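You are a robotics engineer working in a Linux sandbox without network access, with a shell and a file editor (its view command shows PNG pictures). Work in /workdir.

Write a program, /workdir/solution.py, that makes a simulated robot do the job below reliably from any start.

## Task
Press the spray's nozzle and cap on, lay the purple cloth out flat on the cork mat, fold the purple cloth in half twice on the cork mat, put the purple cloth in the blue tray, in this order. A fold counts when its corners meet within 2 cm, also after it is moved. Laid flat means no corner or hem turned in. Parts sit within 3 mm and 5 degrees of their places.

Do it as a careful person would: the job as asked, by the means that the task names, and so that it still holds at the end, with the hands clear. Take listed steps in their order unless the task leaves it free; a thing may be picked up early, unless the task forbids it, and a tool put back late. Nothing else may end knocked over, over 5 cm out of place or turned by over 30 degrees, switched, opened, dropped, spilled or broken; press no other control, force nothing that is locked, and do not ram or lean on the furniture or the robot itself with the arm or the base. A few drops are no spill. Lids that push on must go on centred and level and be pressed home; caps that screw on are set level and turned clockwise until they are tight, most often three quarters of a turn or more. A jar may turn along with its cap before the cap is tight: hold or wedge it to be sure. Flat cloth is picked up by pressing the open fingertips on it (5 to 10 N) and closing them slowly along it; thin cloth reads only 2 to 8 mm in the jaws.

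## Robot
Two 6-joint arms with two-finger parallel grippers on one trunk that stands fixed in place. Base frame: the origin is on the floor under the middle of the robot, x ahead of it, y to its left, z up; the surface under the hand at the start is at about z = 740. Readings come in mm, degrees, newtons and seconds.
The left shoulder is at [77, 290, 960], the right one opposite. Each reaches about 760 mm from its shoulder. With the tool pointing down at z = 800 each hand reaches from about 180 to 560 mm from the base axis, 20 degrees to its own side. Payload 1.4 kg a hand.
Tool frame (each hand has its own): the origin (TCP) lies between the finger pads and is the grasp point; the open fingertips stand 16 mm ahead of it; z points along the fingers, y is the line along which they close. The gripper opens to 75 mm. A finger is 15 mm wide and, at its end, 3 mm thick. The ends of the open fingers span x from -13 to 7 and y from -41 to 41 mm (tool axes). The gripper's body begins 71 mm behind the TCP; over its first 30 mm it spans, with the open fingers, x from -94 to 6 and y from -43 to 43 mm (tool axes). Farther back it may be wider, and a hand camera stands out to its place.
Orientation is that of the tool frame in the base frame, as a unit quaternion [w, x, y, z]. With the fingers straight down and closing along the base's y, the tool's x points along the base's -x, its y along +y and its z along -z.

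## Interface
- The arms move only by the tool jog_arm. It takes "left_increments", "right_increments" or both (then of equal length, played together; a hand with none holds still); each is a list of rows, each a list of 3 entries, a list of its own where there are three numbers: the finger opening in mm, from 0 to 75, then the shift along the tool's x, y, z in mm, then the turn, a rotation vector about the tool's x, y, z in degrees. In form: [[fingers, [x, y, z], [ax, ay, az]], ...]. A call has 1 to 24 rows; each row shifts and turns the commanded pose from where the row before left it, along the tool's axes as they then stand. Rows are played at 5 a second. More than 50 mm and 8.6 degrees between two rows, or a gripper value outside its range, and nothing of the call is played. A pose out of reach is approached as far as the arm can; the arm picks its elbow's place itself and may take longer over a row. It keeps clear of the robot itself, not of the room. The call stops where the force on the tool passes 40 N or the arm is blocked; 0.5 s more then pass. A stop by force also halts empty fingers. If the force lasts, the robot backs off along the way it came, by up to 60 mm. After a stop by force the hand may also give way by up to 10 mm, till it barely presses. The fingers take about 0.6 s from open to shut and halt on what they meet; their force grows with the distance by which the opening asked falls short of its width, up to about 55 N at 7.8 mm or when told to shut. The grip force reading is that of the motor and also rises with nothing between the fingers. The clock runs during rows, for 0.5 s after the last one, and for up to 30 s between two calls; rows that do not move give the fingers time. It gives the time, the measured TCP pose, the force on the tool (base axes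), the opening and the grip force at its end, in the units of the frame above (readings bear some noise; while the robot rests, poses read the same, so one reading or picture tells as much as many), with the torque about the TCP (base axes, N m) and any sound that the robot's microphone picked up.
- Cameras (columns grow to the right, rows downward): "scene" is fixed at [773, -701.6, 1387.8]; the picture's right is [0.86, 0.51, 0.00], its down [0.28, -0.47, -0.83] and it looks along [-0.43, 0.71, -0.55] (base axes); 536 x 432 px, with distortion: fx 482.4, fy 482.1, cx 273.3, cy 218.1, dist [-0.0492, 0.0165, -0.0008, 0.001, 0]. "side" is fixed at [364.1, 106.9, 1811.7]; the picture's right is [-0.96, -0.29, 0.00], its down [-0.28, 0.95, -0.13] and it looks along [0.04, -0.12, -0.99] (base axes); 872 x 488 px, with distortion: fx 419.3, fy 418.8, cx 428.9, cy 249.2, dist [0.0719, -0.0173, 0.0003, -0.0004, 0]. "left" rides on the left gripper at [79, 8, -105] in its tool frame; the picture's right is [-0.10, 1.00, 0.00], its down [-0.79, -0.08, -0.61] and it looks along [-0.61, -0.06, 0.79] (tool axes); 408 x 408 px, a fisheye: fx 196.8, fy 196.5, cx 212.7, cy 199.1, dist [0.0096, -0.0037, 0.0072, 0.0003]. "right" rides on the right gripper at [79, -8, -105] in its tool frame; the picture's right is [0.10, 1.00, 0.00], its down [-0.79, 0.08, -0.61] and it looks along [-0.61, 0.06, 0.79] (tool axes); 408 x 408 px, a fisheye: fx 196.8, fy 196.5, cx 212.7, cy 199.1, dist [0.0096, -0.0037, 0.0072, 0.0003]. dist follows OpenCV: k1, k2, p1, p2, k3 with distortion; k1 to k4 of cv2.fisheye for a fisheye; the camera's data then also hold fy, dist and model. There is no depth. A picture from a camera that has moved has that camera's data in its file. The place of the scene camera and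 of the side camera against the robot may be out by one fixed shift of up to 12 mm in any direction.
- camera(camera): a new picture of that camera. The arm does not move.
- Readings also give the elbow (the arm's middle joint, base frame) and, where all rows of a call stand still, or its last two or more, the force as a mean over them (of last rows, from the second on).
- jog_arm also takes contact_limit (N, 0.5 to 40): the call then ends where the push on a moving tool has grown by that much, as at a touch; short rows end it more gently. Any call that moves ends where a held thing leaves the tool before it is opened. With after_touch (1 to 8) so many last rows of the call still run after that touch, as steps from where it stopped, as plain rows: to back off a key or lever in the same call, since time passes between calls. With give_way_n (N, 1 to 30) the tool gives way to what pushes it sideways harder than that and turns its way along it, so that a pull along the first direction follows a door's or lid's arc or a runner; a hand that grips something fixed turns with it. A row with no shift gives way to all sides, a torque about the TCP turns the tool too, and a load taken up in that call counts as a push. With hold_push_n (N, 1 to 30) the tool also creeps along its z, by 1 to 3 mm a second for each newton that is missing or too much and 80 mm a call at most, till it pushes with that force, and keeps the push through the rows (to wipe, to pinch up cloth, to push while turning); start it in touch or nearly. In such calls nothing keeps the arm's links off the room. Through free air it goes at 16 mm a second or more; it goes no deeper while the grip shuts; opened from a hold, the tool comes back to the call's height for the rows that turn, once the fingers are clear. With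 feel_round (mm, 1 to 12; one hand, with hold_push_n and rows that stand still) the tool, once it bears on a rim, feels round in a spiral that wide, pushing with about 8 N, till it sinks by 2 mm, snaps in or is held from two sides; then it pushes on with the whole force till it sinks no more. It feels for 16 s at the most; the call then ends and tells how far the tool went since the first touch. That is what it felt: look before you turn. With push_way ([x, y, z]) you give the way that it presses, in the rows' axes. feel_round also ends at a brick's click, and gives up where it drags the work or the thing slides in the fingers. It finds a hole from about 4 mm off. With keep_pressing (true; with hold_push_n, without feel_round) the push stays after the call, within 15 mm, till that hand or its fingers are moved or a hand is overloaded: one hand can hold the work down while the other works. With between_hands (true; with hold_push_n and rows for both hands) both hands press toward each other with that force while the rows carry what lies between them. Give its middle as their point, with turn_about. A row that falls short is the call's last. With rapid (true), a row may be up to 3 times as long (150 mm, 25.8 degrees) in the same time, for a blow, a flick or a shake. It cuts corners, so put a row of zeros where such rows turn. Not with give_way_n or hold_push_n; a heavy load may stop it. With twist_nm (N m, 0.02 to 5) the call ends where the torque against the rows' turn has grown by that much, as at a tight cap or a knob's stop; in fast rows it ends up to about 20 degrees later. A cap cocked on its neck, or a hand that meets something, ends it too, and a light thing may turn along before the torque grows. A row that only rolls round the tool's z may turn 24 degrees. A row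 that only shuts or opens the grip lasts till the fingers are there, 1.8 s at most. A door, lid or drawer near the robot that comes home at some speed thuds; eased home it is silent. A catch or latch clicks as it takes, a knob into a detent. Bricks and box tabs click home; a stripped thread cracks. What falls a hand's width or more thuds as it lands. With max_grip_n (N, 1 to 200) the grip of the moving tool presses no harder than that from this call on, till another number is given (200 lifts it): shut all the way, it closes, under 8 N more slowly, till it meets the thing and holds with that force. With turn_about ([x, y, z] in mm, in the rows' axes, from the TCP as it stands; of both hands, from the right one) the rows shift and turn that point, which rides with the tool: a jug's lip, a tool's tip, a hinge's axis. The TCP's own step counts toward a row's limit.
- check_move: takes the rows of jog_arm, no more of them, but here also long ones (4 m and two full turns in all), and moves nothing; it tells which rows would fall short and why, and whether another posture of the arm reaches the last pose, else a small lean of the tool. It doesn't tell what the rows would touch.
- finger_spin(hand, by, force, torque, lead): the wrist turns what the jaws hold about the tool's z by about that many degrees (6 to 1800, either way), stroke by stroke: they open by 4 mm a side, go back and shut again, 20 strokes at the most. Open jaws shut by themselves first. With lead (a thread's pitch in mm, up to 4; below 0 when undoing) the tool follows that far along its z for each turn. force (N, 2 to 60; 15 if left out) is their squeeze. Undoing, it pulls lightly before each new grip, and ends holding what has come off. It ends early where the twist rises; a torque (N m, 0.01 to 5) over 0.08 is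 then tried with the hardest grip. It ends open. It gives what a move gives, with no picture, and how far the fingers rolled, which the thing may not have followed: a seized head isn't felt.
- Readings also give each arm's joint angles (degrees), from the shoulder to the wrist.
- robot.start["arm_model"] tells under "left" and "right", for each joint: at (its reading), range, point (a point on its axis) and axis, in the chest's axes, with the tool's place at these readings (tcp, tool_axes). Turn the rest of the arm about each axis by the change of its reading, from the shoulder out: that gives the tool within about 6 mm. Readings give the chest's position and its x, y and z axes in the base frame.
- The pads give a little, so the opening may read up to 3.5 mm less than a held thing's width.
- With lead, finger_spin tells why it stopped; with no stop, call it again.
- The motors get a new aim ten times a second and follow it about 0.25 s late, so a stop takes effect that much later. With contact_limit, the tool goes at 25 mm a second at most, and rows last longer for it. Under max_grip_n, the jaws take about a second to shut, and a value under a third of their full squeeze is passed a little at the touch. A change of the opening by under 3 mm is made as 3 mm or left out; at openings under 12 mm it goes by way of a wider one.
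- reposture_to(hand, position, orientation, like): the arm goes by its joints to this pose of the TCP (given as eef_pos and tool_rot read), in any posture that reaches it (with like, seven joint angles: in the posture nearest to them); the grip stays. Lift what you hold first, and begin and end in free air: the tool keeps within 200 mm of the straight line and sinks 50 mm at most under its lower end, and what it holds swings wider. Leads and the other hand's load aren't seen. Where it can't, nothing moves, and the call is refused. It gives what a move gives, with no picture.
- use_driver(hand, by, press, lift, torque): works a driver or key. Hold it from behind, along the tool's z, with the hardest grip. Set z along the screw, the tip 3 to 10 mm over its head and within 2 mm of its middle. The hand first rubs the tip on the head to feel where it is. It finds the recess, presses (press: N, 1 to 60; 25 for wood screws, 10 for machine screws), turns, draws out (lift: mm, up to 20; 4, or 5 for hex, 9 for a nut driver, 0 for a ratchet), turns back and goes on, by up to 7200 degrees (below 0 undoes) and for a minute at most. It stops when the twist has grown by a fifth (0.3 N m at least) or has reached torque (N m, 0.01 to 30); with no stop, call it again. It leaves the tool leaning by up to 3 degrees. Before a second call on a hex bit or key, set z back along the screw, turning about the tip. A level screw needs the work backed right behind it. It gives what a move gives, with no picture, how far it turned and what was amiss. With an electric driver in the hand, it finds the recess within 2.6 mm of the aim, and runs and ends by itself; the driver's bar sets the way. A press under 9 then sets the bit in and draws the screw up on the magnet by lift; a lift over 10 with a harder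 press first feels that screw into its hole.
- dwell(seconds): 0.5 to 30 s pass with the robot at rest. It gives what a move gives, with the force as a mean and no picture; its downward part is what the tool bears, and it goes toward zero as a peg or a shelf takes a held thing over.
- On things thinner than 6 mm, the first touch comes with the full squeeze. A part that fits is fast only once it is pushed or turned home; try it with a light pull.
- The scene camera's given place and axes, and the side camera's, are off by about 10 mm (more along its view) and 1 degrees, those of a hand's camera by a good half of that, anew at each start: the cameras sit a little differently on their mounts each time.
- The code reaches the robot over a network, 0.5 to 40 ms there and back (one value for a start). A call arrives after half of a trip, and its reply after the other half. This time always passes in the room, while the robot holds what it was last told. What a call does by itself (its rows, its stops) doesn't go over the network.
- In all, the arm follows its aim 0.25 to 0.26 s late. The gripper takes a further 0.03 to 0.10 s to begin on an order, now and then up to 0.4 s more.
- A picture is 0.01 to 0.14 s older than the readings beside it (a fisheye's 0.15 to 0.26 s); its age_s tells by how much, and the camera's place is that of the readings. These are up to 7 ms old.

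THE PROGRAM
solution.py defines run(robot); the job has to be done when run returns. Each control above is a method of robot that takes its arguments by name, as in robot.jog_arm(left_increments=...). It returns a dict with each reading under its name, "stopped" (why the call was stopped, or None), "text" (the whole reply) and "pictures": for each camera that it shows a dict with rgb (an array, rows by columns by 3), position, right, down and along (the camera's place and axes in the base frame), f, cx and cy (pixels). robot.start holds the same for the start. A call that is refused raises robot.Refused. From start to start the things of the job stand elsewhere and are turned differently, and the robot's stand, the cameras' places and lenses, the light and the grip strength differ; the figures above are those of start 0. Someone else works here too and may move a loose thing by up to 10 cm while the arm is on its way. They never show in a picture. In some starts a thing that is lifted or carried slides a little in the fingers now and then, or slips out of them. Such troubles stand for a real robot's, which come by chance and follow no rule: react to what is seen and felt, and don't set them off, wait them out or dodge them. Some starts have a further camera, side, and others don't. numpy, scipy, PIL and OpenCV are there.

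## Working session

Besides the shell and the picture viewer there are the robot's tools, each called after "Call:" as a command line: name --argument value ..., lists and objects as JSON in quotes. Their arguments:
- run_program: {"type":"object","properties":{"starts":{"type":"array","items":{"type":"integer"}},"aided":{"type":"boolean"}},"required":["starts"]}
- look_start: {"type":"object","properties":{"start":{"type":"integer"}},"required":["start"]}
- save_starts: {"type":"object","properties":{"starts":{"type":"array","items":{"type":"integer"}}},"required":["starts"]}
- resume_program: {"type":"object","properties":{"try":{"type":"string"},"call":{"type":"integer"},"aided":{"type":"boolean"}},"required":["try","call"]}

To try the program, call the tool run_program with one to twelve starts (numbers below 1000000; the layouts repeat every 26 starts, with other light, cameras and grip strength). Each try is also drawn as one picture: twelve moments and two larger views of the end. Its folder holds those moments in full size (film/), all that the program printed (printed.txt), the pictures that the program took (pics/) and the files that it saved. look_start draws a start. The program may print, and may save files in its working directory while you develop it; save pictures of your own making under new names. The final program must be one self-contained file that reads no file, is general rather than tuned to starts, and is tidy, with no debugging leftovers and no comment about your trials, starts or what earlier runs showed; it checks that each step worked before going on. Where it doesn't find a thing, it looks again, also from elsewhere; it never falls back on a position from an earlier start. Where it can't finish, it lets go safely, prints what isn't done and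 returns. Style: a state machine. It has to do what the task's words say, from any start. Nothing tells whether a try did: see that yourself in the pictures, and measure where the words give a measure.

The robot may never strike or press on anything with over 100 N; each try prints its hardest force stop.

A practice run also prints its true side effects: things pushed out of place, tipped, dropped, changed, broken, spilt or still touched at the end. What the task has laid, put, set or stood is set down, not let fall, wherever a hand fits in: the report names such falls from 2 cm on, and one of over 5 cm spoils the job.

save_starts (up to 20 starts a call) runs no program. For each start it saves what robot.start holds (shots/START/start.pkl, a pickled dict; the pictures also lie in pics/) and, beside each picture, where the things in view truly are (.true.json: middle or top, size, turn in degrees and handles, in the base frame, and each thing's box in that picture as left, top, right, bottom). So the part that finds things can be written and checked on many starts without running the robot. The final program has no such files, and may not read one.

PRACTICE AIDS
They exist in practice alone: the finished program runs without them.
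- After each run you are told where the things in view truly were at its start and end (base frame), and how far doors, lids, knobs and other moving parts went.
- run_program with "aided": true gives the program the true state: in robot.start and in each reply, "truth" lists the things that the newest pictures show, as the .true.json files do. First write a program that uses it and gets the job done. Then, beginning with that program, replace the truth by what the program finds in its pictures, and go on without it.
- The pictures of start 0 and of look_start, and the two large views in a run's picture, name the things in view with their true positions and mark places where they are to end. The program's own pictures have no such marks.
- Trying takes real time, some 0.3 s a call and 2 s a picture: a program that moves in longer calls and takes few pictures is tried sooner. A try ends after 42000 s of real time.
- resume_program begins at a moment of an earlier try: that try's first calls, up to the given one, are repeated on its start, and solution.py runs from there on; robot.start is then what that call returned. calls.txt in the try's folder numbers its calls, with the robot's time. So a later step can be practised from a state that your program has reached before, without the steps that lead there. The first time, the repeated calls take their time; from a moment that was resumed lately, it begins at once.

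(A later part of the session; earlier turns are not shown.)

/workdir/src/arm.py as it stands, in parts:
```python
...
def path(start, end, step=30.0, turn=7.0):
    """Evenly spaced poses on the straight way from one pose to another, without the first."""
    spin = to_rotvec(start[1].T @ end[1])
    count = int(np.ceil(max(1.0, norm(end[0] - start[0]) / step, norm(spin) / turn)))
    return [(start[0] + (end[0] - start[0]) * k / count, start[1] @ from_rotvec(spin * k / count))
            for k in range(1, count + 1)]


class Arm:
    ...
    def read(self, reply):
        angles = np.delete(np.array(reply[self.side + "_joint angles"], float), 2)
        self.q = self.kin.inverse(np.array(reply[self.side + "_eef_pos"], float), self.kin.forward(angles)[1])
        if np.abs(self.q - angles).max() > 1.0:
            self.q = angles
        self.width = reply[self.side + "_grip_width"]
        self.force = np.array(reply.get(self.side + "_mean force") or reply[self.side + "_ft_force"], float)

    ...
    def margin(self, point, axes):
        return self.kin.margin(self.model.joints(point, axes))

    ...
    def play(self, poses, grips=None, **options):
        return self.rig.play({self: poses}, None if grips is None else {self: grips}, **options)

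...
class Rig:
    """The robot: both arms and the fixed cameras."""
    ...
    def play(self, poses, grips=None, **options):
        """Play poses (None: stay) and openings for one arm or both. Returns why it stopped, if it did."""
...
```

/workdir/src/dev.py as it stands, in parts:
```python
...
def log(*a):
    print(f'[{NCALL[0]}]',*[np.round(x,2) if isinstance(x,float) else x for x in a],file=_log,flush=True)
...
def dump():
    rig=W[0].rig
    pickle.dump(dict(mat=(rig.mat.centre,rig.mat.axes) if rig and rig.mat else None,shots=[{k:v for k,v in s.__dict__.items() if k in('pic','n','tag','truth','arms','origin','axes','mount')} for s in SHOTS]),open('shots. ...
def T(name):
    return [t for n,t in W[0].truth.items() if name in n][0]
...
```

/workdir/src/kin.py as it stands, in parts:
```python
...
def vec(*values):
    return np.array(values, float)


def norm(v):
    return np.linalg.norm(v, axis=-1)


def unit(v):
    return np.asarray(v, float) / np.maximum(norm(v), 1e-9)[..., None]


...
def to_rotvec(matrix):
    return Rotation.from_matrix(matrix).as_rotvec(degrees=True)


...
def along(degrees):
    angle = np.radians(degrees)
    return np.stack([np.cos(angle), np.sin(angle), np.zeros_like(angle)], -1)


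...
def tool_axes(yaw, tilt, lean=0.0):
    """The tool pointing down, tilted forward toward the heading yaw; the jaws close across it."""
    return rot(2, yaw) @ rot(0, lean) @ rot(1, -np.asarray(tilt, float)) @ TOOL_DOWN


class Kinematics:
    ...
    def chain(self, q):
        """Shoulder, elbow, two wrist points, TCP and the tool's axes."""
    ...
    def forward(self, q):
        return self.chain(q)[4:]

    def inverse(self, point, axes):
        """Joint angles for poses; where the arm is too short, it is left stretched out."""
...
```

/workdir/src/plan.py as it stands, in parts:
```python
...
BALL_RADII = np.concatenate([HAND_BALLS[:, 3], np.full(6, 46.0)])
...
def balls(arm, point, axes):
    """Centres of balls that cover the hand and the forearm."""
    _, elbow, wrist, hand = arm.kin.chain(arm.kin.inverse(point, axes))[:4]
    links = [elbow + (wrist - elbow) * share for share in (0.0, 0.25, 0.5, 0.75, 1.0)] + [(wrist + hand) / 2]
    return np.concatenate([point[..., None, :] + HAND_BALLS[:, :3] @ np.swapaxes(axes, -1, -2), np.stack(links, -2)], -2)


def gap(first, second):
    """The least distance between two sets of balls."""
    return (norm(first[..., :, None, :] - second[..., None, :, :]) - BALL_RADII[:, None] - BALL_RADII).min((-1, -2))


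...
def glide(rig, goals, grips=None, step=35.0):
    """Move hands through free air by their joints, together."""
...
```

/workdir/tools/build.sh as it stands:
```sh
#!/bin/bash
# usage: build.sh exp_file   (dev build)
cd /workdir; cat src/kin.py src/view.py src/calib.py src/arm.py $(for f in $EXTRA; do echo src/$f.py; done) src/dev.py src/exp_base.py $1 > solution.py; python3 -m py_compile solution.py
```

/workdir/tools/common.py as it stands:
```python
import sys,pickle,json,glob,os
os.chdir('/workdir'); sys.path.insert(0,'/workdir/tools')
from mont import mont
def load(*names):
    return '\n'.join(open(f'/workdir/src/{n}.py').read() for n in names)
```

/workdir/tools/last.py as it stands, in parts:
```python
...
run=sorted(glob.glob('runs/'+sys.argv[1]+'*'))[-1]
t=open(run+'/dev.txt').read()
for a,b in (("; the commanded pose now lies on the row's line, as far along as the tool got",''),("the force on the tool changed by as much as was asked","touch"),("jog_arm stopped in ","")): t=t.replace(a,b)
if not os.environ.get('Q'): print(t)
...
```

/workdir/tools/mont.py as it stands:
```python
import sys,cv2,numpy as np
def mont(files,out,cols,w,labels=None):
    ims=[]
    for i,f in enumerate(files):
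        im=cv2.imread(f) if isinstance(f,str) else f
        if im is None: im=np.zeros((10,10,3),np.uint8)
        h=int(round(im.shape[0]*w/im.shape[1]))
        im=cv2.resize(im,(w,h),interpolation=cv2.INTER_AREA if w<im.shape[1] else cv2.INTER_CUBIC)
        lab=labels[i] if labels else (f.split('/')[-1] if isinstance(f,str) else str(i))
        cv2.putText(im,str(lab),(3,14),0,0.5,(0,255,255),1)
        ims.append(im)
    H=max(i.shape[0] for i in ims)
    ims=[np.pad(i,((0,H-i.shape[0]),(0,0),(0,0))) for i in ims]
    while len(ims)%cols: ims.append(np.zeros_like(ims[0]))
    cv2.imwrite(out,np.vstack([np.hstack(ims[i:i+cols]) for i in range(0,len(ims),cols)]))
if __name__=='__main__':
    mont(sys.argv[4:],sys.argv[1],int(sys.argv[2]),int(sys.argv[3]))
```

```bash
cd /workdir; cat > tools/tops.py <<'E'
# usage: tops.py RUN cols width [glob] : one row of top views for each start of the run
from common import *
import numpy as np
cols=int(sys.argv[2]); fs=[];lab=[]
for run in sorted(glob.glob('runs/'+sys.argv[1]+'*'),key=lambda r:int(r.split('start')[1])):
    f=sorted(glob.glob(run+'/'+(sys.argv[4] if len(sys.argv)>4 else 'top_*.png')))
    if os.environ.get('SEL'): f=eval('f'+os.environ['SEL'])
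    l=[run.split('start')[1]+' '+x[-8:-4] for x in f]
    while len(f)%cols and not os.environ.get('PACK'): f.append(np.zeros((10,10,3),np.uint8));l.append('')
    fs+=f;lab+=l
mont(fs,'view/t.png',cols,int(sys.argv[3]),lab)
E
cat > tools/logs.py <<'E'
# usage: logs.py RUN [regex to keep]
from common import *
import re
for run in sorted(glob.glob('runs/'+sys.argv[1]+'*'),key=lambda r:int(r.split('start')[1])):
    print('==',run)
    for l in open(run+'/dev.txt'):
        if 'changed by as much as was asked' in l: continue
        if len(sys.argv)>2 and not re.search(sys.argv[2],l): continue
        print(l.rstrip().replace("; the commanded pose now lies on the row's line, as far along as the tool got",'').replace('jog_arm stopped in ','')[:220])
E
python3 tools/logs.py 011; python3 tools/tops.py 011 5 380
```

```text
== runs/011_start0
[21] left 7 5
[43] right 7 4
[51]    cloth 0.24 top 801.0 [[455, 328, 743], [427, 255, 741], [305, 342, 741], [384, 426, 741]]
[58] pinch left off [ 1.3  0.3 -0.3] [ 8.2  1.5 -0.9] w 6.5 F [-0.4  0.2  6.3]
[60] first w 3.0
[68]    cloth 0.34 top 797.0 [[462, 44, 744], [460, -174, 754], [437, -5, 744], [416, 162, 745]]
[68] choose 5.88 (-1, np.int64(1))
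[69] CHECKPOINT s0 t 102.3 call 69
[69] take cost 51.12 [(-7, 10), (-44, 25)]
[79] pinch left off [ 2.4 -2.3  2.8] [ 4.5 -4.4  1.7] w 2.3 F [-0.2  0.2  6. ]
[83] pinch right off [1.3 2.7 2. ] [1.5 0.6 1.9] w 1.9 F [-0.8  0.8  6.3]
[85] spread 226.57 226.57 28.44 w 2.3 1.7
[94]    cloth 0.59 top 781.0 [[572, -53, 747], [305, -138, 744], [436, 107, 744], [456, 147, 744]]
[94] choose 246.88 (np.int64(0), np.int64(1))
[95] CHECKPOINT s1 t 147.1 call 95
[95] take cost 59.42 [(-22, 35), (37, 10)]
[105] pinch left off [ 3.3 -2.9  2.2] [ 7.1 -4.9  0.4] w 1.7 F [-2.1  1.4  5.8]
[109] pinch right off [ 0.2 -0.1  1.8] [ 1.5 -0.5  1.1] w 1.5 F [ 0.1 -0.9  5.7]
[112] spread 251.26 251.26 -71.65 w 1.7 1.5
[121]    cloth 0.82 top 760.0 [[351, 118, 755], [357, -153, 750], [580, -161, 744], [532, 119, 744]]
[121] choose 222.42 (np.int64(3), np.int64(2))
[122] CHECKPOINT s2 t 192.2 call 122
[122] take cost 38.99 [(52, 14), (-45, 20)]
[132] pinch left off [-1.4 -0.6  2.3] [ 1.7 -2.1  1.5] w 2.1 F [-0.4 -0.2  5.8]
[136] pinch right off [-0.3  1.2  2. ] [2.7 1.1 1. ] w 1.9 F [-0.7  0.   6. ]
[138] spread 258.53 258.53 7.27 w 1.9 1.7
[147]    cloth 0.83 top 763.0 [[576, 143, 749], [528, -118, 744], [355, -145, 752], [350, 133, 750]]
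[147] choose 272.88 (np.int64(3), np.int64(0))
[148] CHECKPOINT s3 t 240.5 call 148
== runs/011_start1
[21] left 7 5
[43] right 7 4
[51]    cloth 0.3 top 801.0 [[538, 290, 752], [499, 228, 741], [392, 259, 741], [400, 383, 741]]
[57] pinch left off [ 0.3  1.  -0.1] [ 6.1 -1.2 -0.3] w 3.0 F [-0.1 -0.1  6.2]
[60] first w 2.7
[68]    cloth 0.33 top 786.0 [[453, 72, 744], [446, -35, 752], [372, -185, 744], [434, -49, 744]]
[68] choose 5.22 (np.int64(0), -1)
[69] CHECKPOINT s0 t 89.9 call 69
[69] take cost 20.02 [(-45, 10), (0, 10)]
[79] pinch left off [ 0.2 -0.4  2.6] [ 1.7 -1.7  1.9] w 1.6 F [-0.4  0.   6.7]
[83] pinch right off [1.7 1.6 3.5] [3.1 3.  2. ] w 0.0 F [-0.8  0.   7.1]
[85] spread 217.01 217.01 8.58 w 1.4 0.0
[94]    cloth 0.3 top 787.0 [[365, 62, 753], [620, 89, 749], [502, -35, 744], [625, 74, 745]]
[94] choose -3.32 (-1, np.int64(0))
[95] CHECKPOINT s1 t 131.9 call 95
[95] take cost 111.19 [(-29, 14), (52, 45)]
[105] pinch left off [ 1.7 -0.6  1.3] [ 2.3 -1.3  0.5] w 2.7 F [-1.4  1.2  7.3]
[109] pinch right off [4.7 3.3 5.9] [ 9.1  7.5 -0.6] w 0.0 F [-2.9 -1.8  4.5]
[112] spread 244.04 244.04 97.21 w 2.7 0.0
[121]    cloth 0.32 top 779.0 [[353, 80, 751], [554, 70, 744], [575, 14, 744], [596, 41, 744]]
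[121] choose 9.17 (np.int64(0), -1)
[122] CHECKPOINT s2 t 183.1 call 122
[122] take cost 103.74 [(-75, 14), (52, 45)]
[132] pinch left off [ 0.6 -0.1  0.7] [-1.2  0.1  0.5] w 3.8 F [-1.1  1.1  7. ]
[136] pinch right off [ 1.   2.6 -0.3] [ 3.7  5.7 -2.3] w 2.2 F [-2.7 -2.6  7. ]
[137] TEXT left hand out of reach, approached as far as the arm can: row 2 (row 2: the arm would meet the other arm; short by 12.0 mm and 0.0 degrees)
[138] TEXT right hand out of reach, approached as far as the arm can: row 6 (row 6: the arm would meet the other arm; short by 12.0 mm and 1.0 degrees)
[138] TEXT the left forearm leant on something, up to 7 N
[139] TEXT left hand out of reach, approached as far as the arm can: row 1 (row 1: the arm would meet the other arm; short by 14.0 mm and 4.0 degrees)
[139] TEXT the right forearm leant on something, up to 6 N
[139] spread 243.79 243.79 101.36 w 3.5 2.2
[148]    cloth 0.3 top 784.0 [[435, 63, 744], [602, 88, 744], [589, 0, 745], [644, 64, 744]]
[148] choose -1.07 (np.int64(0), -1)
[149] CHECKPOINT s3 t 225.6 call 149
== runs/011_start2
[21] left 7 5
[43] right 7 4
[51]    cloth 0.32 top 798.0 [[442, 286, 742], [406, 214, 741], [284, 273, 741], [304, 397, 741]]
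[58] pinch left off [ 1.3 -0.   0. ] [-4.3 -0.8 -0.7] w 8.4 F [-1.4  0.3  6.6]
[60] first w 2.6
[68]    cloth 0.4 top 777.0 [[422, 122, 744], [481, 5, 744], [402, -73, 750], [290, 6, 746]]
[68] choose 224.81 (np.int64(3), np.int64(0))
[69] CHECKPOINT s0 t 92.7 call 69
[69] take cost 63.66 [(-97, 29), (-14, 10)]
[78] pinch left off [-0.4  1.   1.5] [-1.5 -1.3 -0.7] w 2.0 F [-1.1  1.9  6.4]
[82] pinch right off [2.1 1.4 3.4] [3.6 2.7 5.1] w 2.0 F [0.5 0.1 8.3]
[84] spread 158.03 158.03 -49.56 w 2.0 1.4
[93]    cloth 0.66 top 784.0 [[291, 84, 756], [577, 79, 745], [497, -85, 749], [279, -90, 751]]
[93] choose 246.43 (np.int64(0), np.int64(1))
[94] CHECKPOINT s1 t 136.0 call 94
[94] take cost 71.02 [(-29, 10), (44, 29)]
[104] pinch left off [ 1.  -0.7 -0.1] [ 2.  -4.3 -0.6] w 2.6 F [-0.3  0.4  7. ]
[108] pinch right off [1.2 0.1 0. ] [ 5.5  4.4 -2.5] w 0.0 F [-1.6 -1.1  5.5]
[111] spread 252.53 252.53 91.51 w 2.3 0.0
[120]    cloth 0.39 top 799.0 [[253, 131, 757], [496, 90, 752], [600, 21, 743], [493, 131, 750]]
[120] choose 5.2 (-1, np.int64(0))
[121] CHECKPOINT s2 t 185.0 call 121
[121] take cost 51.39 [(-29, 10), (75, 14)]
[130] TEXT left hand out of reach, approached as far as the arm can: row 7 (row 7: the arm would meet the robot's body; short by 3.0 mm and 0.0 degrees)
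[131] TEXT left hand out of reach, approached as far as the arm can: row 1 (row 1: the arm would meet the robot's body; short by 0.0 mm and 0.0 degrees)
[131] pinch left off [ 1.7 -1.5  1.7] [ 1.5 -2.   1.3] w 24.9 F [-0.1  0.4  3.4]
[135] pinch right off [3.5 4.1 2.8] [10.2  5.3  2.3] w 1.2 F [-0.7 -0.5  6.5]
[138] spread 248.15 248.15 70.48 w 1.7 1.2
[140] TEXT right hand out of reach, approached as far as the arm can: row 6 (row 6: the arm would meet the robot's body; short by 3.0 mm and 0.0 degrees)
[147]    cloth 0.49 top 772.0 [[312, 131, 745], [510, -48, 744], [376, -171, 752], [402, -100, 757]]
[147] choose 260.1 (np.int64(0), np.int64(1))
[148] CHECKPOINT s3 t 238.6 call 148
== runs/011_start3
[21] left 7 4
[43] right 7 5
[51]    cloth 0.24 top 798.0 [[524, 376, 743], [514, 290, 742], [385, 291, 741], [413, 381, 793]]
[58] pinch left off [ 2.5 -0.5 -1.9] [10.5 -2.1 -2.5] w 2.8 F [0.  0.2 6.7]
[61] first w 2.8
[69]    cloth 0.45 top 779.0 [[516, 156, 744], [377, 89, 751], [477, -137, 745], [480, 19, 747]]
[69] choose 183.36 (np.int64(1), np.int64(0))
[70] CHECKPOINT s0 t 91.6 call 70
[70] take cost 73.18 [(-90, 25), (135, 10)]
[72] STOP row 3 (left hand): the force on the tool passed its limit at 44 N (the readings are from after the stop) (hand on the other arm); the commanded pose is now the measured one
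[72] TEXT stops so far: 1, the hardest at 44 N
[73] TEXT stops so far: 1, the hardest at 44 N
[75] TEXT stops so far: 1, the hardest at 44 N
[77] TEXT left hand out of reach, approached as far as the arm can: row 8 (row 8: the arm would meet the other arm; short by 15.0 mm and 2.0 degrees)
[77] TEXT stops so far: 1, the hardest at 44 N
[78] TEXT left hand out of reach, approached as far as the arm can: row 1 (row 1: the arm would meet the other arm; short by 26.0 mm and 2.0 degrees)
[78] TEXT stops so far: 1, the hardest at 44 N
[79] TEXT left hand out of reach, approached as far as the arm can: row 1 (row 1: the arm would meet the other arm; short by 3.0 mm and 0.0 degrees)
[79] TEXT stops so far: 1, the hardest at 44 N
[80] TEXT left hand out of reach, approached as far as the arm can: row 1 (row 1: the arm would meet the robot's body; short by 0.0 mm and 0.0 degrees)
[80] TEXT stops so far: 1, the hardest at 44 N
[80] pinch left off [-3.2  8.9 43. ] [-3.   7.9 40.3] w 24.4 F [-0.7  0.9  0.2]
[81] TEXT stops so far: 1, the hardest at 44 N
[82] TEXT stops so far: 1, the hardest at 44 N
[83] TEXT stops so far: 1, the hardest at 44 N
[84] TEXT stops so far: 1, the hardest at 44 N
[84] pinch right off [-3.9  3.7  2.6] [-2.2  4.6  1.8] w 0.0 F [-1.5 -1.4  6.6]
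[85] TEXT stops so far: 1, the hardest at 44 N
[86] TEXT stops so far: 1, the hardest at 44 N
[87] TEXT stops so far: 1, the hardest at 44 N
[87] spread 142.13 142.13 -62.86 w 0.0 0.0
[88] TEXT stops so far: 1, the hardest at 44 N
[89] TEXT stops so far: 1, the hardest at 44 N
[90] TEXT stops so far: 1, the hardest at 44 N
[91] TEXT stops so far: 1, the hardest at 44 N
[92] TEXT stops so far: 1, the hardest at 44 N
[93] TEXT stops so far: 1, the hardest at 44 N
[95] TEXT stops so far: 1, the hardest at 44 N
[96]    cloth 0.46 top 779.0 [[516, 156, 744], [375, 93, 751], [463, -132, 745], [479, 20, 747]]
[96] choose 181.33 (np.int64(1), np.int64(0))
[97] TEXT stops so far: 1, the hardest at 44 N
[97] CHECKPOINT s1 t 144.2 call 97
[97] take cost 77.67 [(-90, 29), (135, 10)]
[98] TEXT stops so far: 1, the hardest at 44 N
[99] STOP row 3 (right hand): the force on the tool passed its limit at 49 N (the readings are from after the stop) (hand on the other arm); the commanded pose is now the measured one
[99] TEXT stops so far: 2, the hardest at 49 N
[100] TEXT stops so far: 2, the hardest at 49 N
[102] TEXT stops so far: 2, the hardest at 49 N
[104] TEXT stops so far: 2, the hardest at 49 N
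[105] TEXT stops so far: 2, the hardest at 49 N
[106] TEXT stops so far: 2, the hardest at 49 N
[107] TEXT stops so far: 2, the hardest at 49 N
[107] pinch left off [ 0.8 -3.1  0.6] [ 1.7 -4.5 -0.2] w 1.7 F [-0.9  0.9  7. ]
[108] TEXT stops so far: 2, the hardest at 49 N
[109] TEXT stops so far: 2, the hardest at 49 N
[110] TEXT stops so far: 2, the hardest at 49 N
[111] TEXT stops so far: 2, the hardest at 49 N
[111] pinch right off [-4.2  4.3  1.1] [-4.6  3.4  0. ] w 2.2 F [-0.6 -0.1  6.7]
[112] TEXT stops so far: 2, the hardest at 49 N
[113] TEXT stops so far: 2, the hardest at 49 N
[114] TEXT stops so far: 2, the hardest at 49 N
[114] spread 143.5 143.5 -69.55 w 1.7 2.0
[115] TEXT stops so far: 2, the hardest at 49 N
[116] TEXT stops so far: 2, the hardest at 49 N
[117] TEXT stops so far: 2, the hardest at 49 N
[118] TEXT stops so far: 2, the hardest at 49 N
[119] TEXT stops so far: 2, the hardest at 49 N
[120] TEXT stops so far: 2, the hardest at 49 N
[122] TEXT stops so far: 2, the hardest at 49 N
[123]    cloth 0.58 top 774.0 [[316, 66, 750], [348, -107, 759], [536, -146, 747], [539, 82, 745]]
[123] choose 252.15 (np.int64(0), np.int64(3))
[124] TEXT stops so far: 2, the hardest at 49 N
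[124] CHECKPOINT s2 t 204.3 call 124
[124] take cost 78.81 [(-75, 25), (-14, 20)]
[125] TEXT left hand out of reach, approached as far as the arm can: row 8 (row 8: the arm would meet the other arm; short by 8.0 mm and 2.0 degrees)
[125] TEXT stops so far: 2, the hardest at 49 N
[126] TEXT stops so far: 2, the hardest at 49 N
[127] TEXT stops so far: 2, the hardest at 49 N
[129] TEXT stops so far: 2, the hardest at 49 N
[131] TEXT left hand out of reach, approached as far as the arm can: row 2 (row 2: the arm would meet the other arm; short by 11.0 mm and 0.0 degrees)
[131] TEXT stops so far: 2, the hardest at 49 N
[132] TEXT left hand out of reach, approached as far as the arm can: row 1 (row 1: the arm would meet the other arm; short by 34.0 mm and 1.0 degrees)
[132] TEXT stops so far: 2, the hardest at 49 N
[133] TEXT left hand out of reach, approached as far as the arm can: row 3 (row 3: the arm would meet the other arm; short by 4.0 mm and 0.0 degrees)
[133] TEXT stops so far: 2, the hardest at 49 N
[134] TEXT left hand out of reach, approached as far as the arm can: row 1 (row 1: the arm would meet the robot's body; short by 0.0 mm and 0.0 degrees)
[134] TEXT stops so far: 2, the hardest at 49 N
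[134] pinch left off [-4.8 -0.1 50.9] [-4.8 -1.  49.4] w 24.4 F [ 0.  -0.3  1. ]
[135] TEXT stops so far: 2, the hardest at 49 N
[136] TEXT stops so far: 2, the hardest at 49 N
[137] TEXT stops so far: 2, the hardest at 49 N
[138] TEXT stops so far: 2, the hardest at 49 N
[138] pinch right off [3.2 0.4 1.9] [ 2.7 -2.   0.9] w 2.2 F [-0.9 -1.3  6.9]
[139] TEXT stops so far: 2, the hardest at 49 N
[140] TEXT stops so far: 2, the hardest at 49 N
[141] TEXT stops so far: 2, the hardest at 49 N
[141] spread 199.44 199.44 -88.72 w 0.0 2.2
[142] TEXT stops so far: 2, the hardest at 49 N
[143] TEXT stops so far: 2, the hardest at 49 N
[144] TEXT stops so far: 2, the hardest at 49 N
[145] TEXT stops so far: 2, the hardest at 49 N
[146] TEXT stops so far: 2, the hardest at 49 N
[147] TEXT stops so far: 2, the hardest at 49 N
[149] TEXT stops so far: 2, the hardest at 49 N
[150]    cloth 0.25 top 797.0 [[326, -124, 758], [556, -177, 751], [500, -108, 746], [592, -85, 780]]
[150] choose 267.78 (np.int64(0), np.int64(1))
[151] TEXT stops so far: 2, the hardest at 49 N
[151] CHECKPOINT s3 t 246.8 call 151
```

View /workdir/view/t.png

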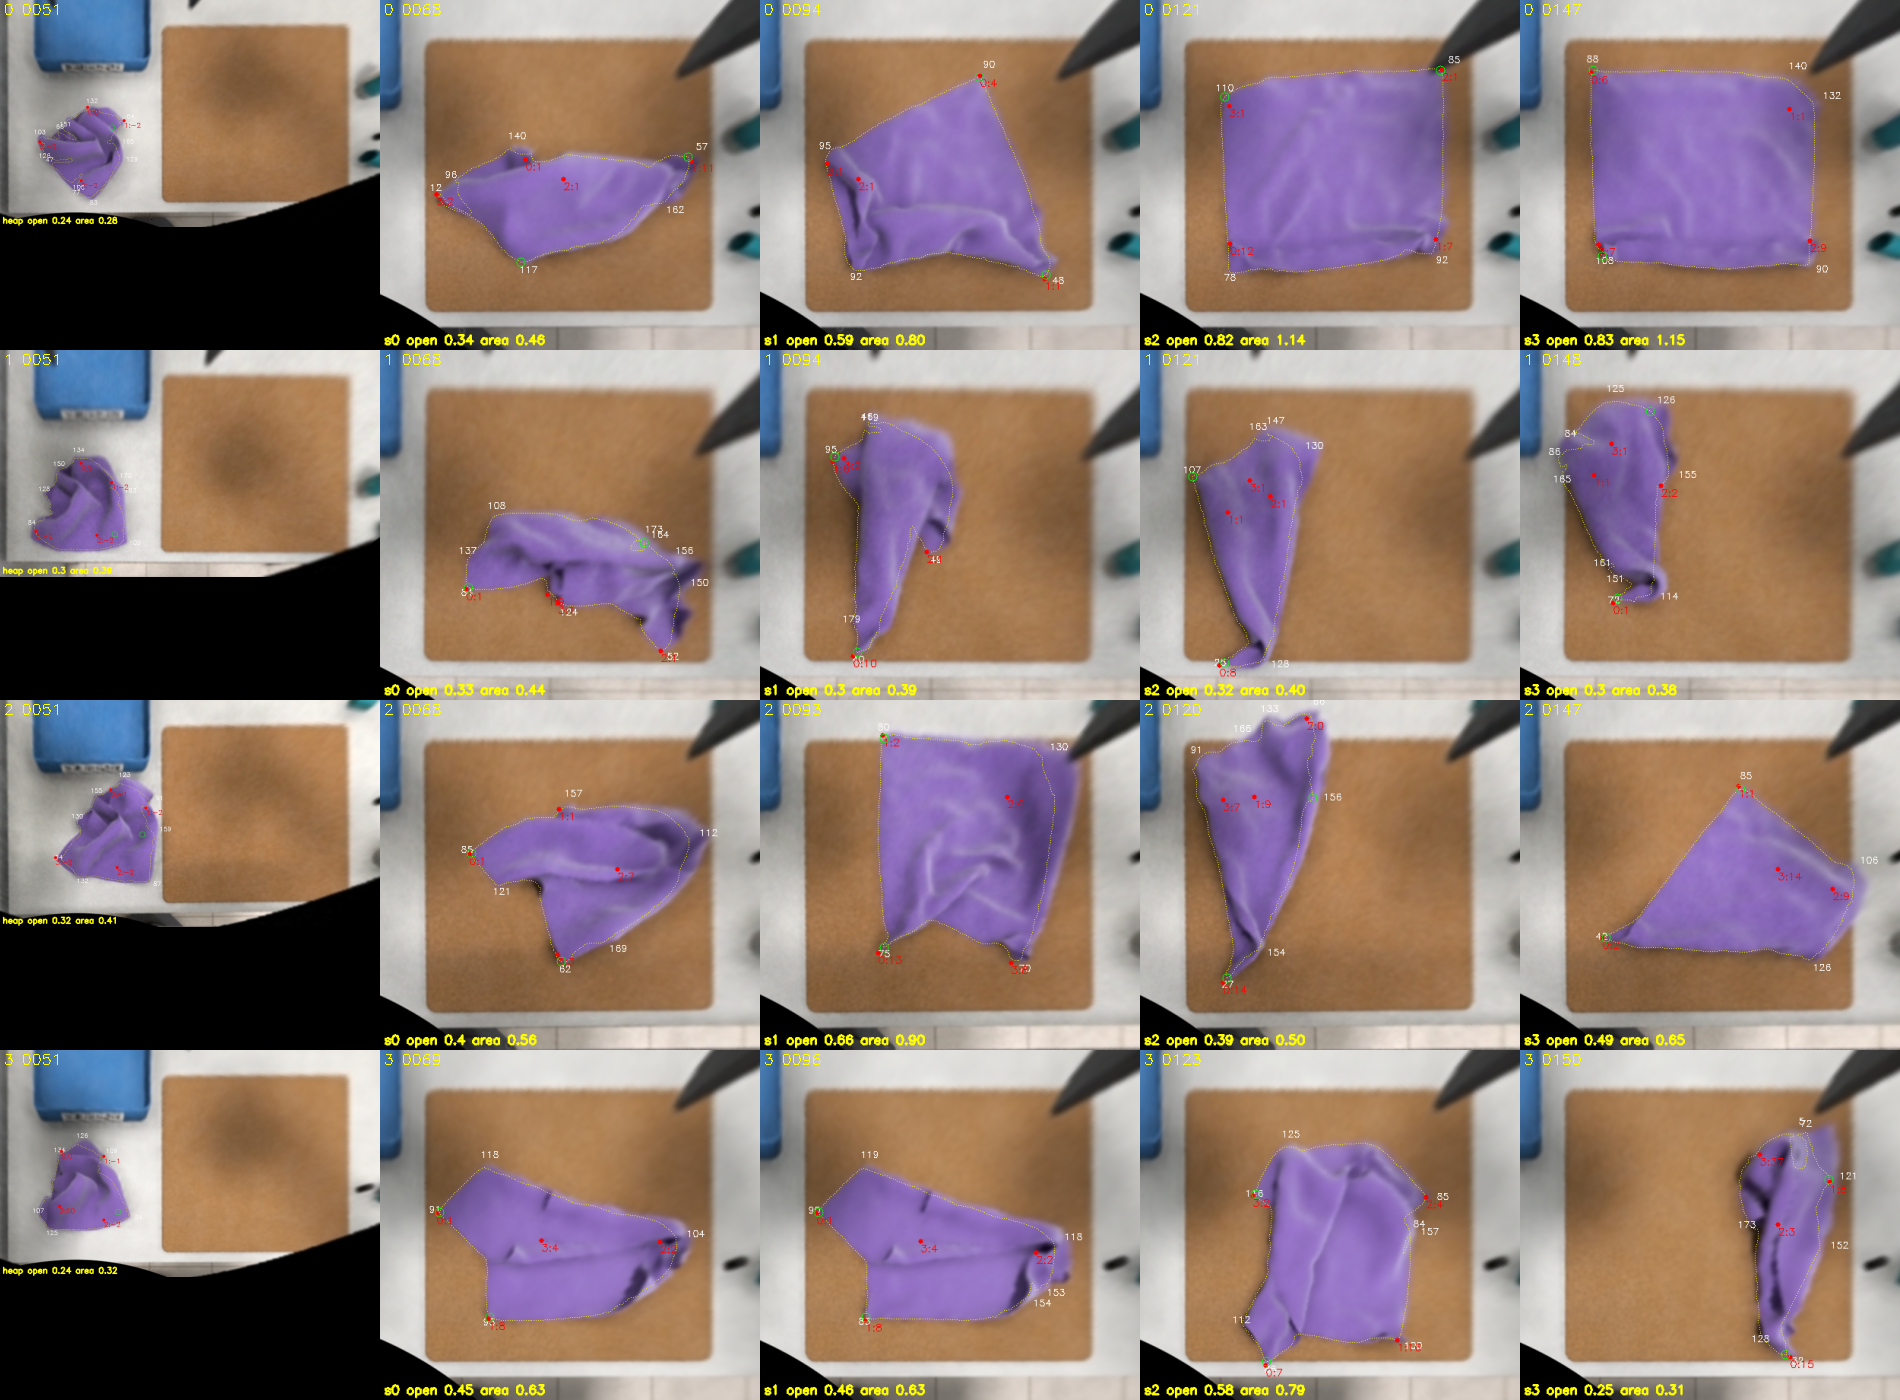

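```bash
cd /workdir && ls -l --time-style=full-iso solution.py runs/011_start*/film.png runs/011_start0/top* runs/011_start0/dev.txt | cut -c30-; sed -n 1,3p runs/011_start0/calls.txt; ls runs/011_start0/pics | tail -5; python3 tools/mont.py view/a.png 4 470 runs/011_start0/film/0[3-9]* runs/011_start0/film/11*
```

```text
190 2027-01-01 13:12:49.011735693 +0000 runs/011_start0/dev.txt
348 1970-01-01 00:00:00.000000000 +0000 runs/011_start0/film.png
184 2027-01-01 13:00:53.935080017 +0000 runs/011_start0/top_0051.png
124 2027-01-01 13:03:55.219087664 +0000 runs/011_start0/top_0068.png
116 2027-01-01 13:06:48.919094990 +0000 runs/011_start0/top_0094.png
291 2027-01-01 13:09:33.539101933 +0000 runs/011_start0/top_0121.png
643 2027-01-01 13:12:48.455110155 +0000 runs/011_start0/top_0147.png
668 1970-01-01 00:00:00.000000000 +0000 runs/011_start1/film.png
012 1970-01-01 00:00:00.000000000 +0000 runs/011_start2/film.png
898 1970-01-01 00:00:00.000000000 +0000 runs/011_start3/film.png
539 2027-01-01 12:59:29.435076453 +0000 solution.py
1 1.4 s jog_arm
2 2.2 s jog_arm
3 2.2 s camera
155_right.png
175_left.json
175_left.png
177_right.json
177_right.png
```

View /workdir/view/a.png

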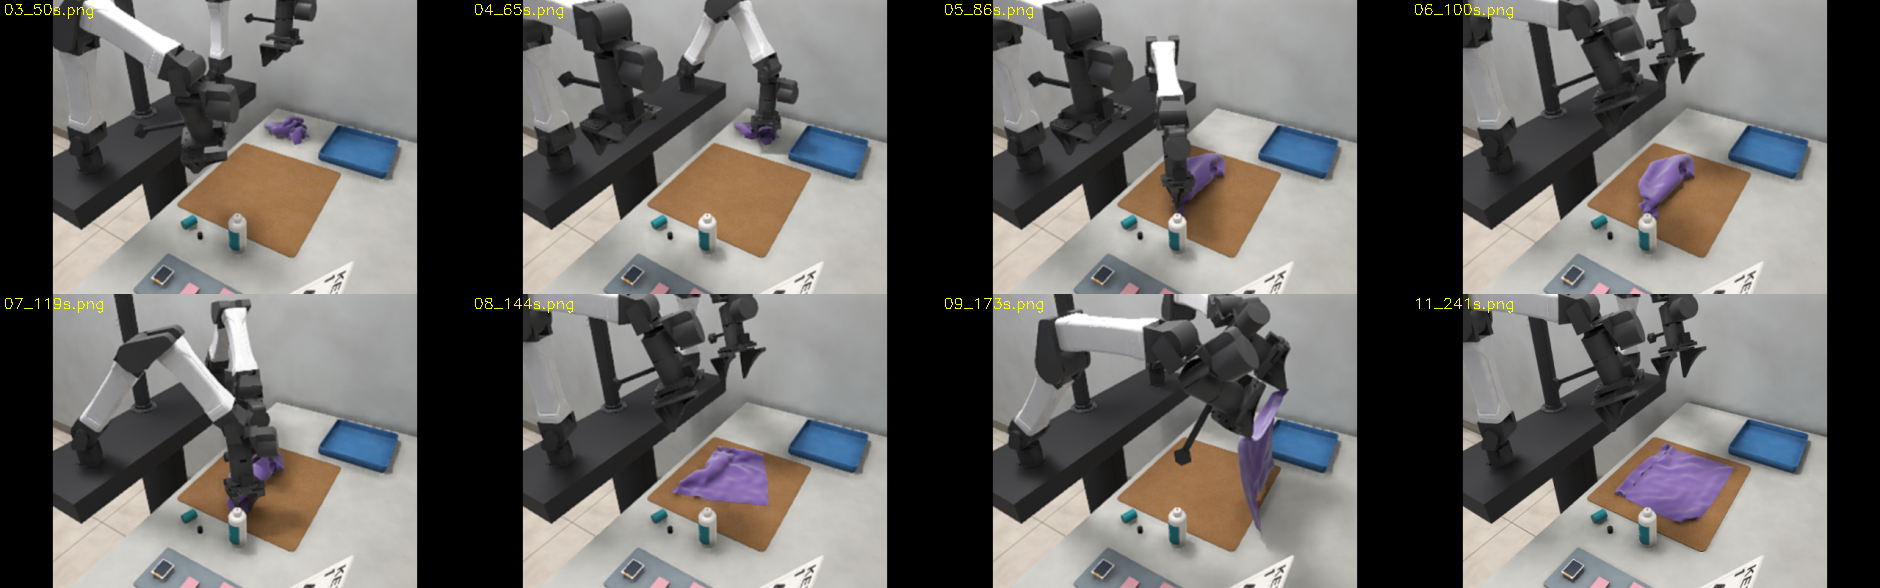

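```bash
cd /workdir
cat > /tmp/e.py <<'E'
def experiment(w,rig,extra):
    rig=w.rig=Rig(w); L,R=rig.arms
    rng=np.random.default_rng(1); out=[]
    def probe(a,P,A,kind):
        Q=a.kin.inverse(P,A)
        if a.kin.margin(Q).min()<1: return False
        p,M=a.kin.forward(a.q); r=[]
        for p2 in P:
            r.append([30.0,(M.T@(p2-p)).tolist(),to_rotvec(M.T@A).tolist()]); p,M=p2,A
        try: t=w.r.check_move(**{a.side+'_increments':r})['text']
        except w.Refused as e: t='REF '+str(e)
        out.append((kind,a.side,Q,L.q.copy(),R.q.copy(),t)); return True
    glide(rig,{R:(vec(270,-480,1000),tool_axes(-30,0)),L:(vec(270,480,1000),tool_axes(30,0))},{L:[30],R:[30]})
    n=0
    while n<250:
        a=rig.arms[n%2]; s=a.kin.sign
        e=vec(rng.uniform(150,230),s*rng.uniform(-60,200),rng.uniform(770,1000)); d=unit(vec(1,rng.uniform(-.5,.5),0))
        n+=probe(a,e+d*np.linspace(200,0,21)[:,None],tool_axes(s*rng.uniform(-150,70),rng.uniform(-15,40)),'body')
    for k in range(10):
        while True:
            c=vec(rng.uniform(340,520),rng.uniform(-40,100),rng.uniform(880,900));A=tool_axes(rng.uniform(-120,50),rng.uniform(0,40))
            if L.margin(c,A)>3: break
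        glide(rig,{L:(c,A)}); L.play([None]); c=L.kin.forward(L.q)[0]; n=0
        while n<60:
            d=along(rng.uniform(-180,0))
            n+=probe(R,c+vec(0,0,rng.uniform(-20,20))+d*np.linspace(320,20,21)[:,None],tool_axes(rng.uniform(-50,130),rng.uniform(-10,45)),'arm')
    pickle.dump((out,[a.kin.__dict__ for a in rig.arms]),open('probe.pkl','wb'))
E
EXTRA="plan clothsee" tools/build.sh /tmp/e.py
```

```text
(no output)
```

Call:
run_program --starts '[0]'

```text
start 0: the program ran to its end; ended at 65 s after 871 calls; force stops 0; side effects: none; picture: runs/012_start0/film.png
truly, at the start (base frame, mm): screen spray bottle middle [486.0, -245.0, 797.0], turned -74.0 degrees; black spray nozzle middle [389.0, -268.0, 748.0], turned 77.0 degrees; teal spray cap middle [341.0, -250.0, 753.0], turned 71.0 degrees; purple cloth middle [371.0, 322.0, 759.0], its own corners [[451.0, 321.0, 743.0], [423.0, 248.0, 741.0], [302.0, 335.0, 741.0], [381.0, 419.0, 741.0]], 24% lying open; cork mat top [438.0, -20.0, 743.0], turned -90.0 degrees; blue tray top [633.0, 310.0, 744.0], turned -90.0 degrees; new display middle [391.0, -406.0, 755.0], turned -90.0 degrees; cracked display middle [458.0, -557.0, 775.0], turned -90.0 degrees; blue keypad cover middle [458.0, -583.0, 777.0], turned -90.0 degrees; small parts board middle [463.0, -406.0, 746.0], turned -90.0 degrees; red scrap tray middle [463.0, -751.0, 752.0], turned -90.0 degrees
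truly, at the end (base frame, mm): screen spray bottle middle [486.0, -245.0, 797.0], turned -74.0 degrees; black spray nozzle middle [389.0, -268.0, 748.0], turned 77.0 degrees; teal spray cap middle [341.0, -250.0, 753.0], turned 71.0 degrees; purple cloth middle [371.0, 322.0, 759.0], its own corners [[451.0, 321.0, 743.0], [423.0, 248.0, 741.0], [302.0, 335.0, 741.0], [381.0, 419.0, 741.0]], 24% lying open; cork mat top [438.0, -20.0, 743.0], turned -90.0 degrees; blue tray top [633.0, 310.0, 744.0], turned -90.0 degrees; new display middle [391.0, -406.0, 755.0], turned -90.0 degrees; cracked display middle [458.0, -557.0, 775.0], turned -90.0 degrees; blue keypad cover middle [458.0, -583.0, 777.0], turned -90.0 degrees; small parts board middle [463.0, -406.0, 746.0], turned -90.0 degrees; blue tray middle [633.0, 310.0, 755.0], turned -90.0 degrees; red scrap tray middle [463.0, -751.0, 752.0], turned -90.0 degrees
```

```bash
cd /workdir && cat runs/012_start0/dev.txt | head; cat > /tmp/p.py <<'E'
import sys; sys.path.insert(0,'/workdir/tools')
from common import *
import re,collections
exec(load('kin','view','calib','arm','plan'))
np.set_printoptions(precision=0,suppress=True,linewidth=200)
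out,kd=pickle.load(open('runs/012_start0/probe.pkl','rb'))
class A: pass
K={}
for s,d in zip(('left','right'),kd):
    k=object.__new__(Kinematics);k.__dict__.update(d);K[s]=A();K[s].kin=k
B=lambda s,q: balls(K[s],*K[s].kin.forward(q))
print(collections.Counter((o[0],x) for o in out for x in set(re.findall(r'row \d+: ([^;]*);',o[5])) or ['free']))
hit=[];free=[];bh=[];bf=[]
for kind,s,Q,ql,qr,t in out:
    m=re.search(r'row (\d+): ([^;]*); short by ([\d.]+)',t)
    if kind=='arm':
        a=B('left',ql)
        if m and 'other' in m[2] and int(m[1])>1:
            i=int(m[1])-1; f=min(float(m[3])/15,1); b=B(s,Q[i]*(1-f)+Q[i-1]*f)
            D=norm(a[:,None]-b[None])-BALL_RADII[:,None]-BALL_RADII;u=np.unravel_index(D.argmin(),D.shape);hit.append((D.min(),*u))
        elif not m: free.append(gap(a,B(s,Q)).min())
    else:
        if m and 'body' in m[2] and int(m[1])>1:
            i=int(m[1])-1; b=B(s,Q[i]); j=(b[:12,0]-BALL_RADII[:12]).argmin(); bh.append((j,*b[j]))
        elif not m:
            b=B(s,Q[-1]); j=(b[:12,0]-BALL_RADII[:12]).argmin(); bf.append((j,*b[j]))
hit=np.array(hit);print(len(hit),np.percentile(hit[:,0],[0,5,25,50,75,95,100]),len(free),np.percentile(free,[0,25,50,75,100]) if free else '')
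for j in range(18):
    h=hit[(hit[:,1]==j)|(hit[:,2]==j),0]
    if len(h): print(j,len(h),np.percentile(h,[0,25,50,75,100]))
import matplotlib; matplotlib.use('Agg'); import matplotlib.pyplot as plt
f,ax=plt.subplots(1,2,figsize=(12,5))
for d,c in ((bh,'r'),(bf,'g')):
    d=np.array(d)
    for a,k in zip(ax,(3,2)):
        a.scatter(d[:,1],d[:,k],c=c,s=np.where(d[:,0]==11,30,6))
plt.savefig('view/a.png')
E
python3 /tmp/p.py
```

```text
[1] STOP jog_arm stopped in row 12 (left hand): the arm was blocked (forearm on something outside); the commanded pose is now the measured one
[1] TEXT the left forearm leant on something, up to 46 N
[1] TEXT hardest press of base, trunk or arm so far: 45 N
[1] TEXT stops so far: 1
[2] TEXT the left forearm leant on something, up to 14 N
[2] TEXT hardest press of base, trunk or arm so far: 45 N
[2] TEXT stops so far: 1
[3] TEXT hardest press of base, trunk or arm so far: 45 N
[3] TEXT stops so far: 1
[4] TEXT hardest press of base, trunk or arm so far: 45 N
Counter({('arm', 'the arm would meet the other arm'): 481, ('body', 'free'): 169, ('arm', "the arm would meet the robot's body"): 106, ('body', "the arm would meet the robot's body"): 81, ('arm', 'free'): 13})
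481 [-52. -36. -20.  -2.  14.  34.  55.] 13 [-46. -40. -37. -35. -29.]
2 6 [-31.   7.  15.  22.  32.]
3 16 [-23. -14.  -2.  11.  29.]
4 204 [-46. -23.  -7.   8.  49.]
5 306 [-52. -24.  -7.   8.  45.]
6 42 [-31. -11.   3.  19.  34.]
7 101 [-33.  -5.  10.  24.  49.]
8 85 [-32. -12.   0.  10.  51.]
9 15 [-3. 11. 37. 42. 55.]
10 28 [-34. -16.  -1.   8.  42.]
11 70 [-46. -14.   5.  17.  39.]
14 1 [-6. -6. -6. -6. -6.]
15 11 [-19.   8.  18.  30.  38.]
16 11 [-19.  -1.  14.  28.  37.]
17 3 [25. 31. 37. 38. 38.]Traceback (most recent call last):
  File "/tmp/p.py", line 31, in <module>
    import matplotlib; matplotlib.use('Agg'); import matplotlib.pyplot as plt
    ^^^^^^^^^^^^^^^^^
ModuleNotFoundError: No module named 'matplotlib'
```

```bash
cd /workdir && cat > /tmp/p2.py <<'E'
src=open('/tmp/p.py').read()
exec(src[:src.index('print(collections')])
data=[];body=[];bfree=[]
for kind,s,Q,ql,qr,t in out:
    m=re.search(r'row (\d+): ([^;]*); short by ([\d.]+)',t)
    if m and int(m[1])>1:
        i=int(m[1])-1; f=min(float(m[3])/(15 if kind=='arm' else 10),1); q=Q[i]*(1-f)+Q[i-1]*f
        (data if 'other' in m[2] else body).append((ql,q,s))
    elif not m and kind=='body': bfree.append((ql,Q[-1],s))
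QL=np.array([d[0] for d in data]);QR=np.array([d[1] for d in data])
CL,CR=K['left'].kin.chain(QL),K['right'].kin.chain(QR)
pairs=np.array([[-14,20,-25,14],[-30,20,-52,22],[-72,22,-88,28],[-20,22,-88,28],[-44,30,-110,25]],float)
single=np.array([[-44,-128,46],[-44,-166,46],[30,-140,18],[79,-108,24],[-80,-166,30]],float)
x0=np.r_[pairs.ravel(),single.ravel(),46,46,46,46]
def model(x,C):
    p=x[:20].reshape(5,4);s=x[20:35].reshape(5,3)
    H=np.vstack([p,p*[1,-1,1,1],np.c_[s[:,0],np.zeros(5),s[:,1:]]])
    _,e,w,h,P,A=C
    links=[e+(w-e)*t for t in (.5,.75,1)]+[(w+h)/2]
    return np.concatenate([P[:,None]+H[:,:3]@np.swapaxes(A,-1,-2),np.stack(links,1)],1),np.r_[H[:,3],x[35:]]
def g(x):
    (a,r),(b,_)=model(x,CL),model(x,CR)
    return (norm(a[:,:,None]-b[:,None])-r[:,None]-r).reshape(len(a),-1)
def res(x,T):
    D=g(x);m=D.min(1,keepdims=True)
    return np.r_[m[:,0]-T*np.log(np.exp(-(D-m)/T).sum(1)),(x-x0)*0.25]
x=x0
for T in (4,2,.7): x=least_squares(res,x,args=(T,),loss='soft_l1',f_scale=8,max_nfev=25).x
print(x[:20].reshape(5,4),x[20:35].reshape(5,3),x[35:]);print(np.percentile(g(x).min(1),[0,1,5,25,50,75,95,99,100]))
im=np.full((500,1200,3),255,np.uint8)
for d,c in ((body,(0,0,255)),(bfree,(0,160,0))):
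    for ql,q,s in d:
        b,r=model(x,K[s].kin.chain(q[None]));b=b[0]; j=(b[:15,0]-r[:15]).argmin()
        if j==13 or True:
            cv2.circle(im,(int((b[j,0]-r[j])*1.5),int(1200-b[j,2])),3 if j==13 else 1,c,-1)
            cv2.circle(im,(600+int((b[j,0]-r[j])*1.5),int(250-b[j,1]*.7)),3 if j==13 else 1,c,-1)
for v in range(0,400,50):
    cv2.putText(im,str(v),(int(v*1.5),495),0,.35,(0,0,0));cv2.putText(im,str(v),(600+int(v*1.5),495),0,.35,(0,0,0));cv2.putText(im,str(1150-v),(0,50+v),0,.35,(0,0,0));cv2.putText(im,str(200-v),(570,int(250-(200-v)*.7)),0,.35,(0,0,0))
cv2.imwrite('view/a.png',im)
E
time python3 /tmp/p2.py
```

```text
[[ -71.   19.  -48.    6.]
 [ -51.   17.  -54.    4.]
 [ -87.   51.  -95.    9.]
 [ -30.   47.  -98.    8.]
 [ -24.   79. -120.   10.]] [[ -22. -146.   27.]
 [ -53. -199.   64.]
 [  43. -144.   11.]
 [  81.  -91.   16.]
 [ -81. -169.   36.]] [18. 24. 46. 65.]
[-24. -15.  -9.  -3.   0.   3.   8.  12.  20.]
real	0m24.164s
user	0m23.893s
sys	0m5.615s
```

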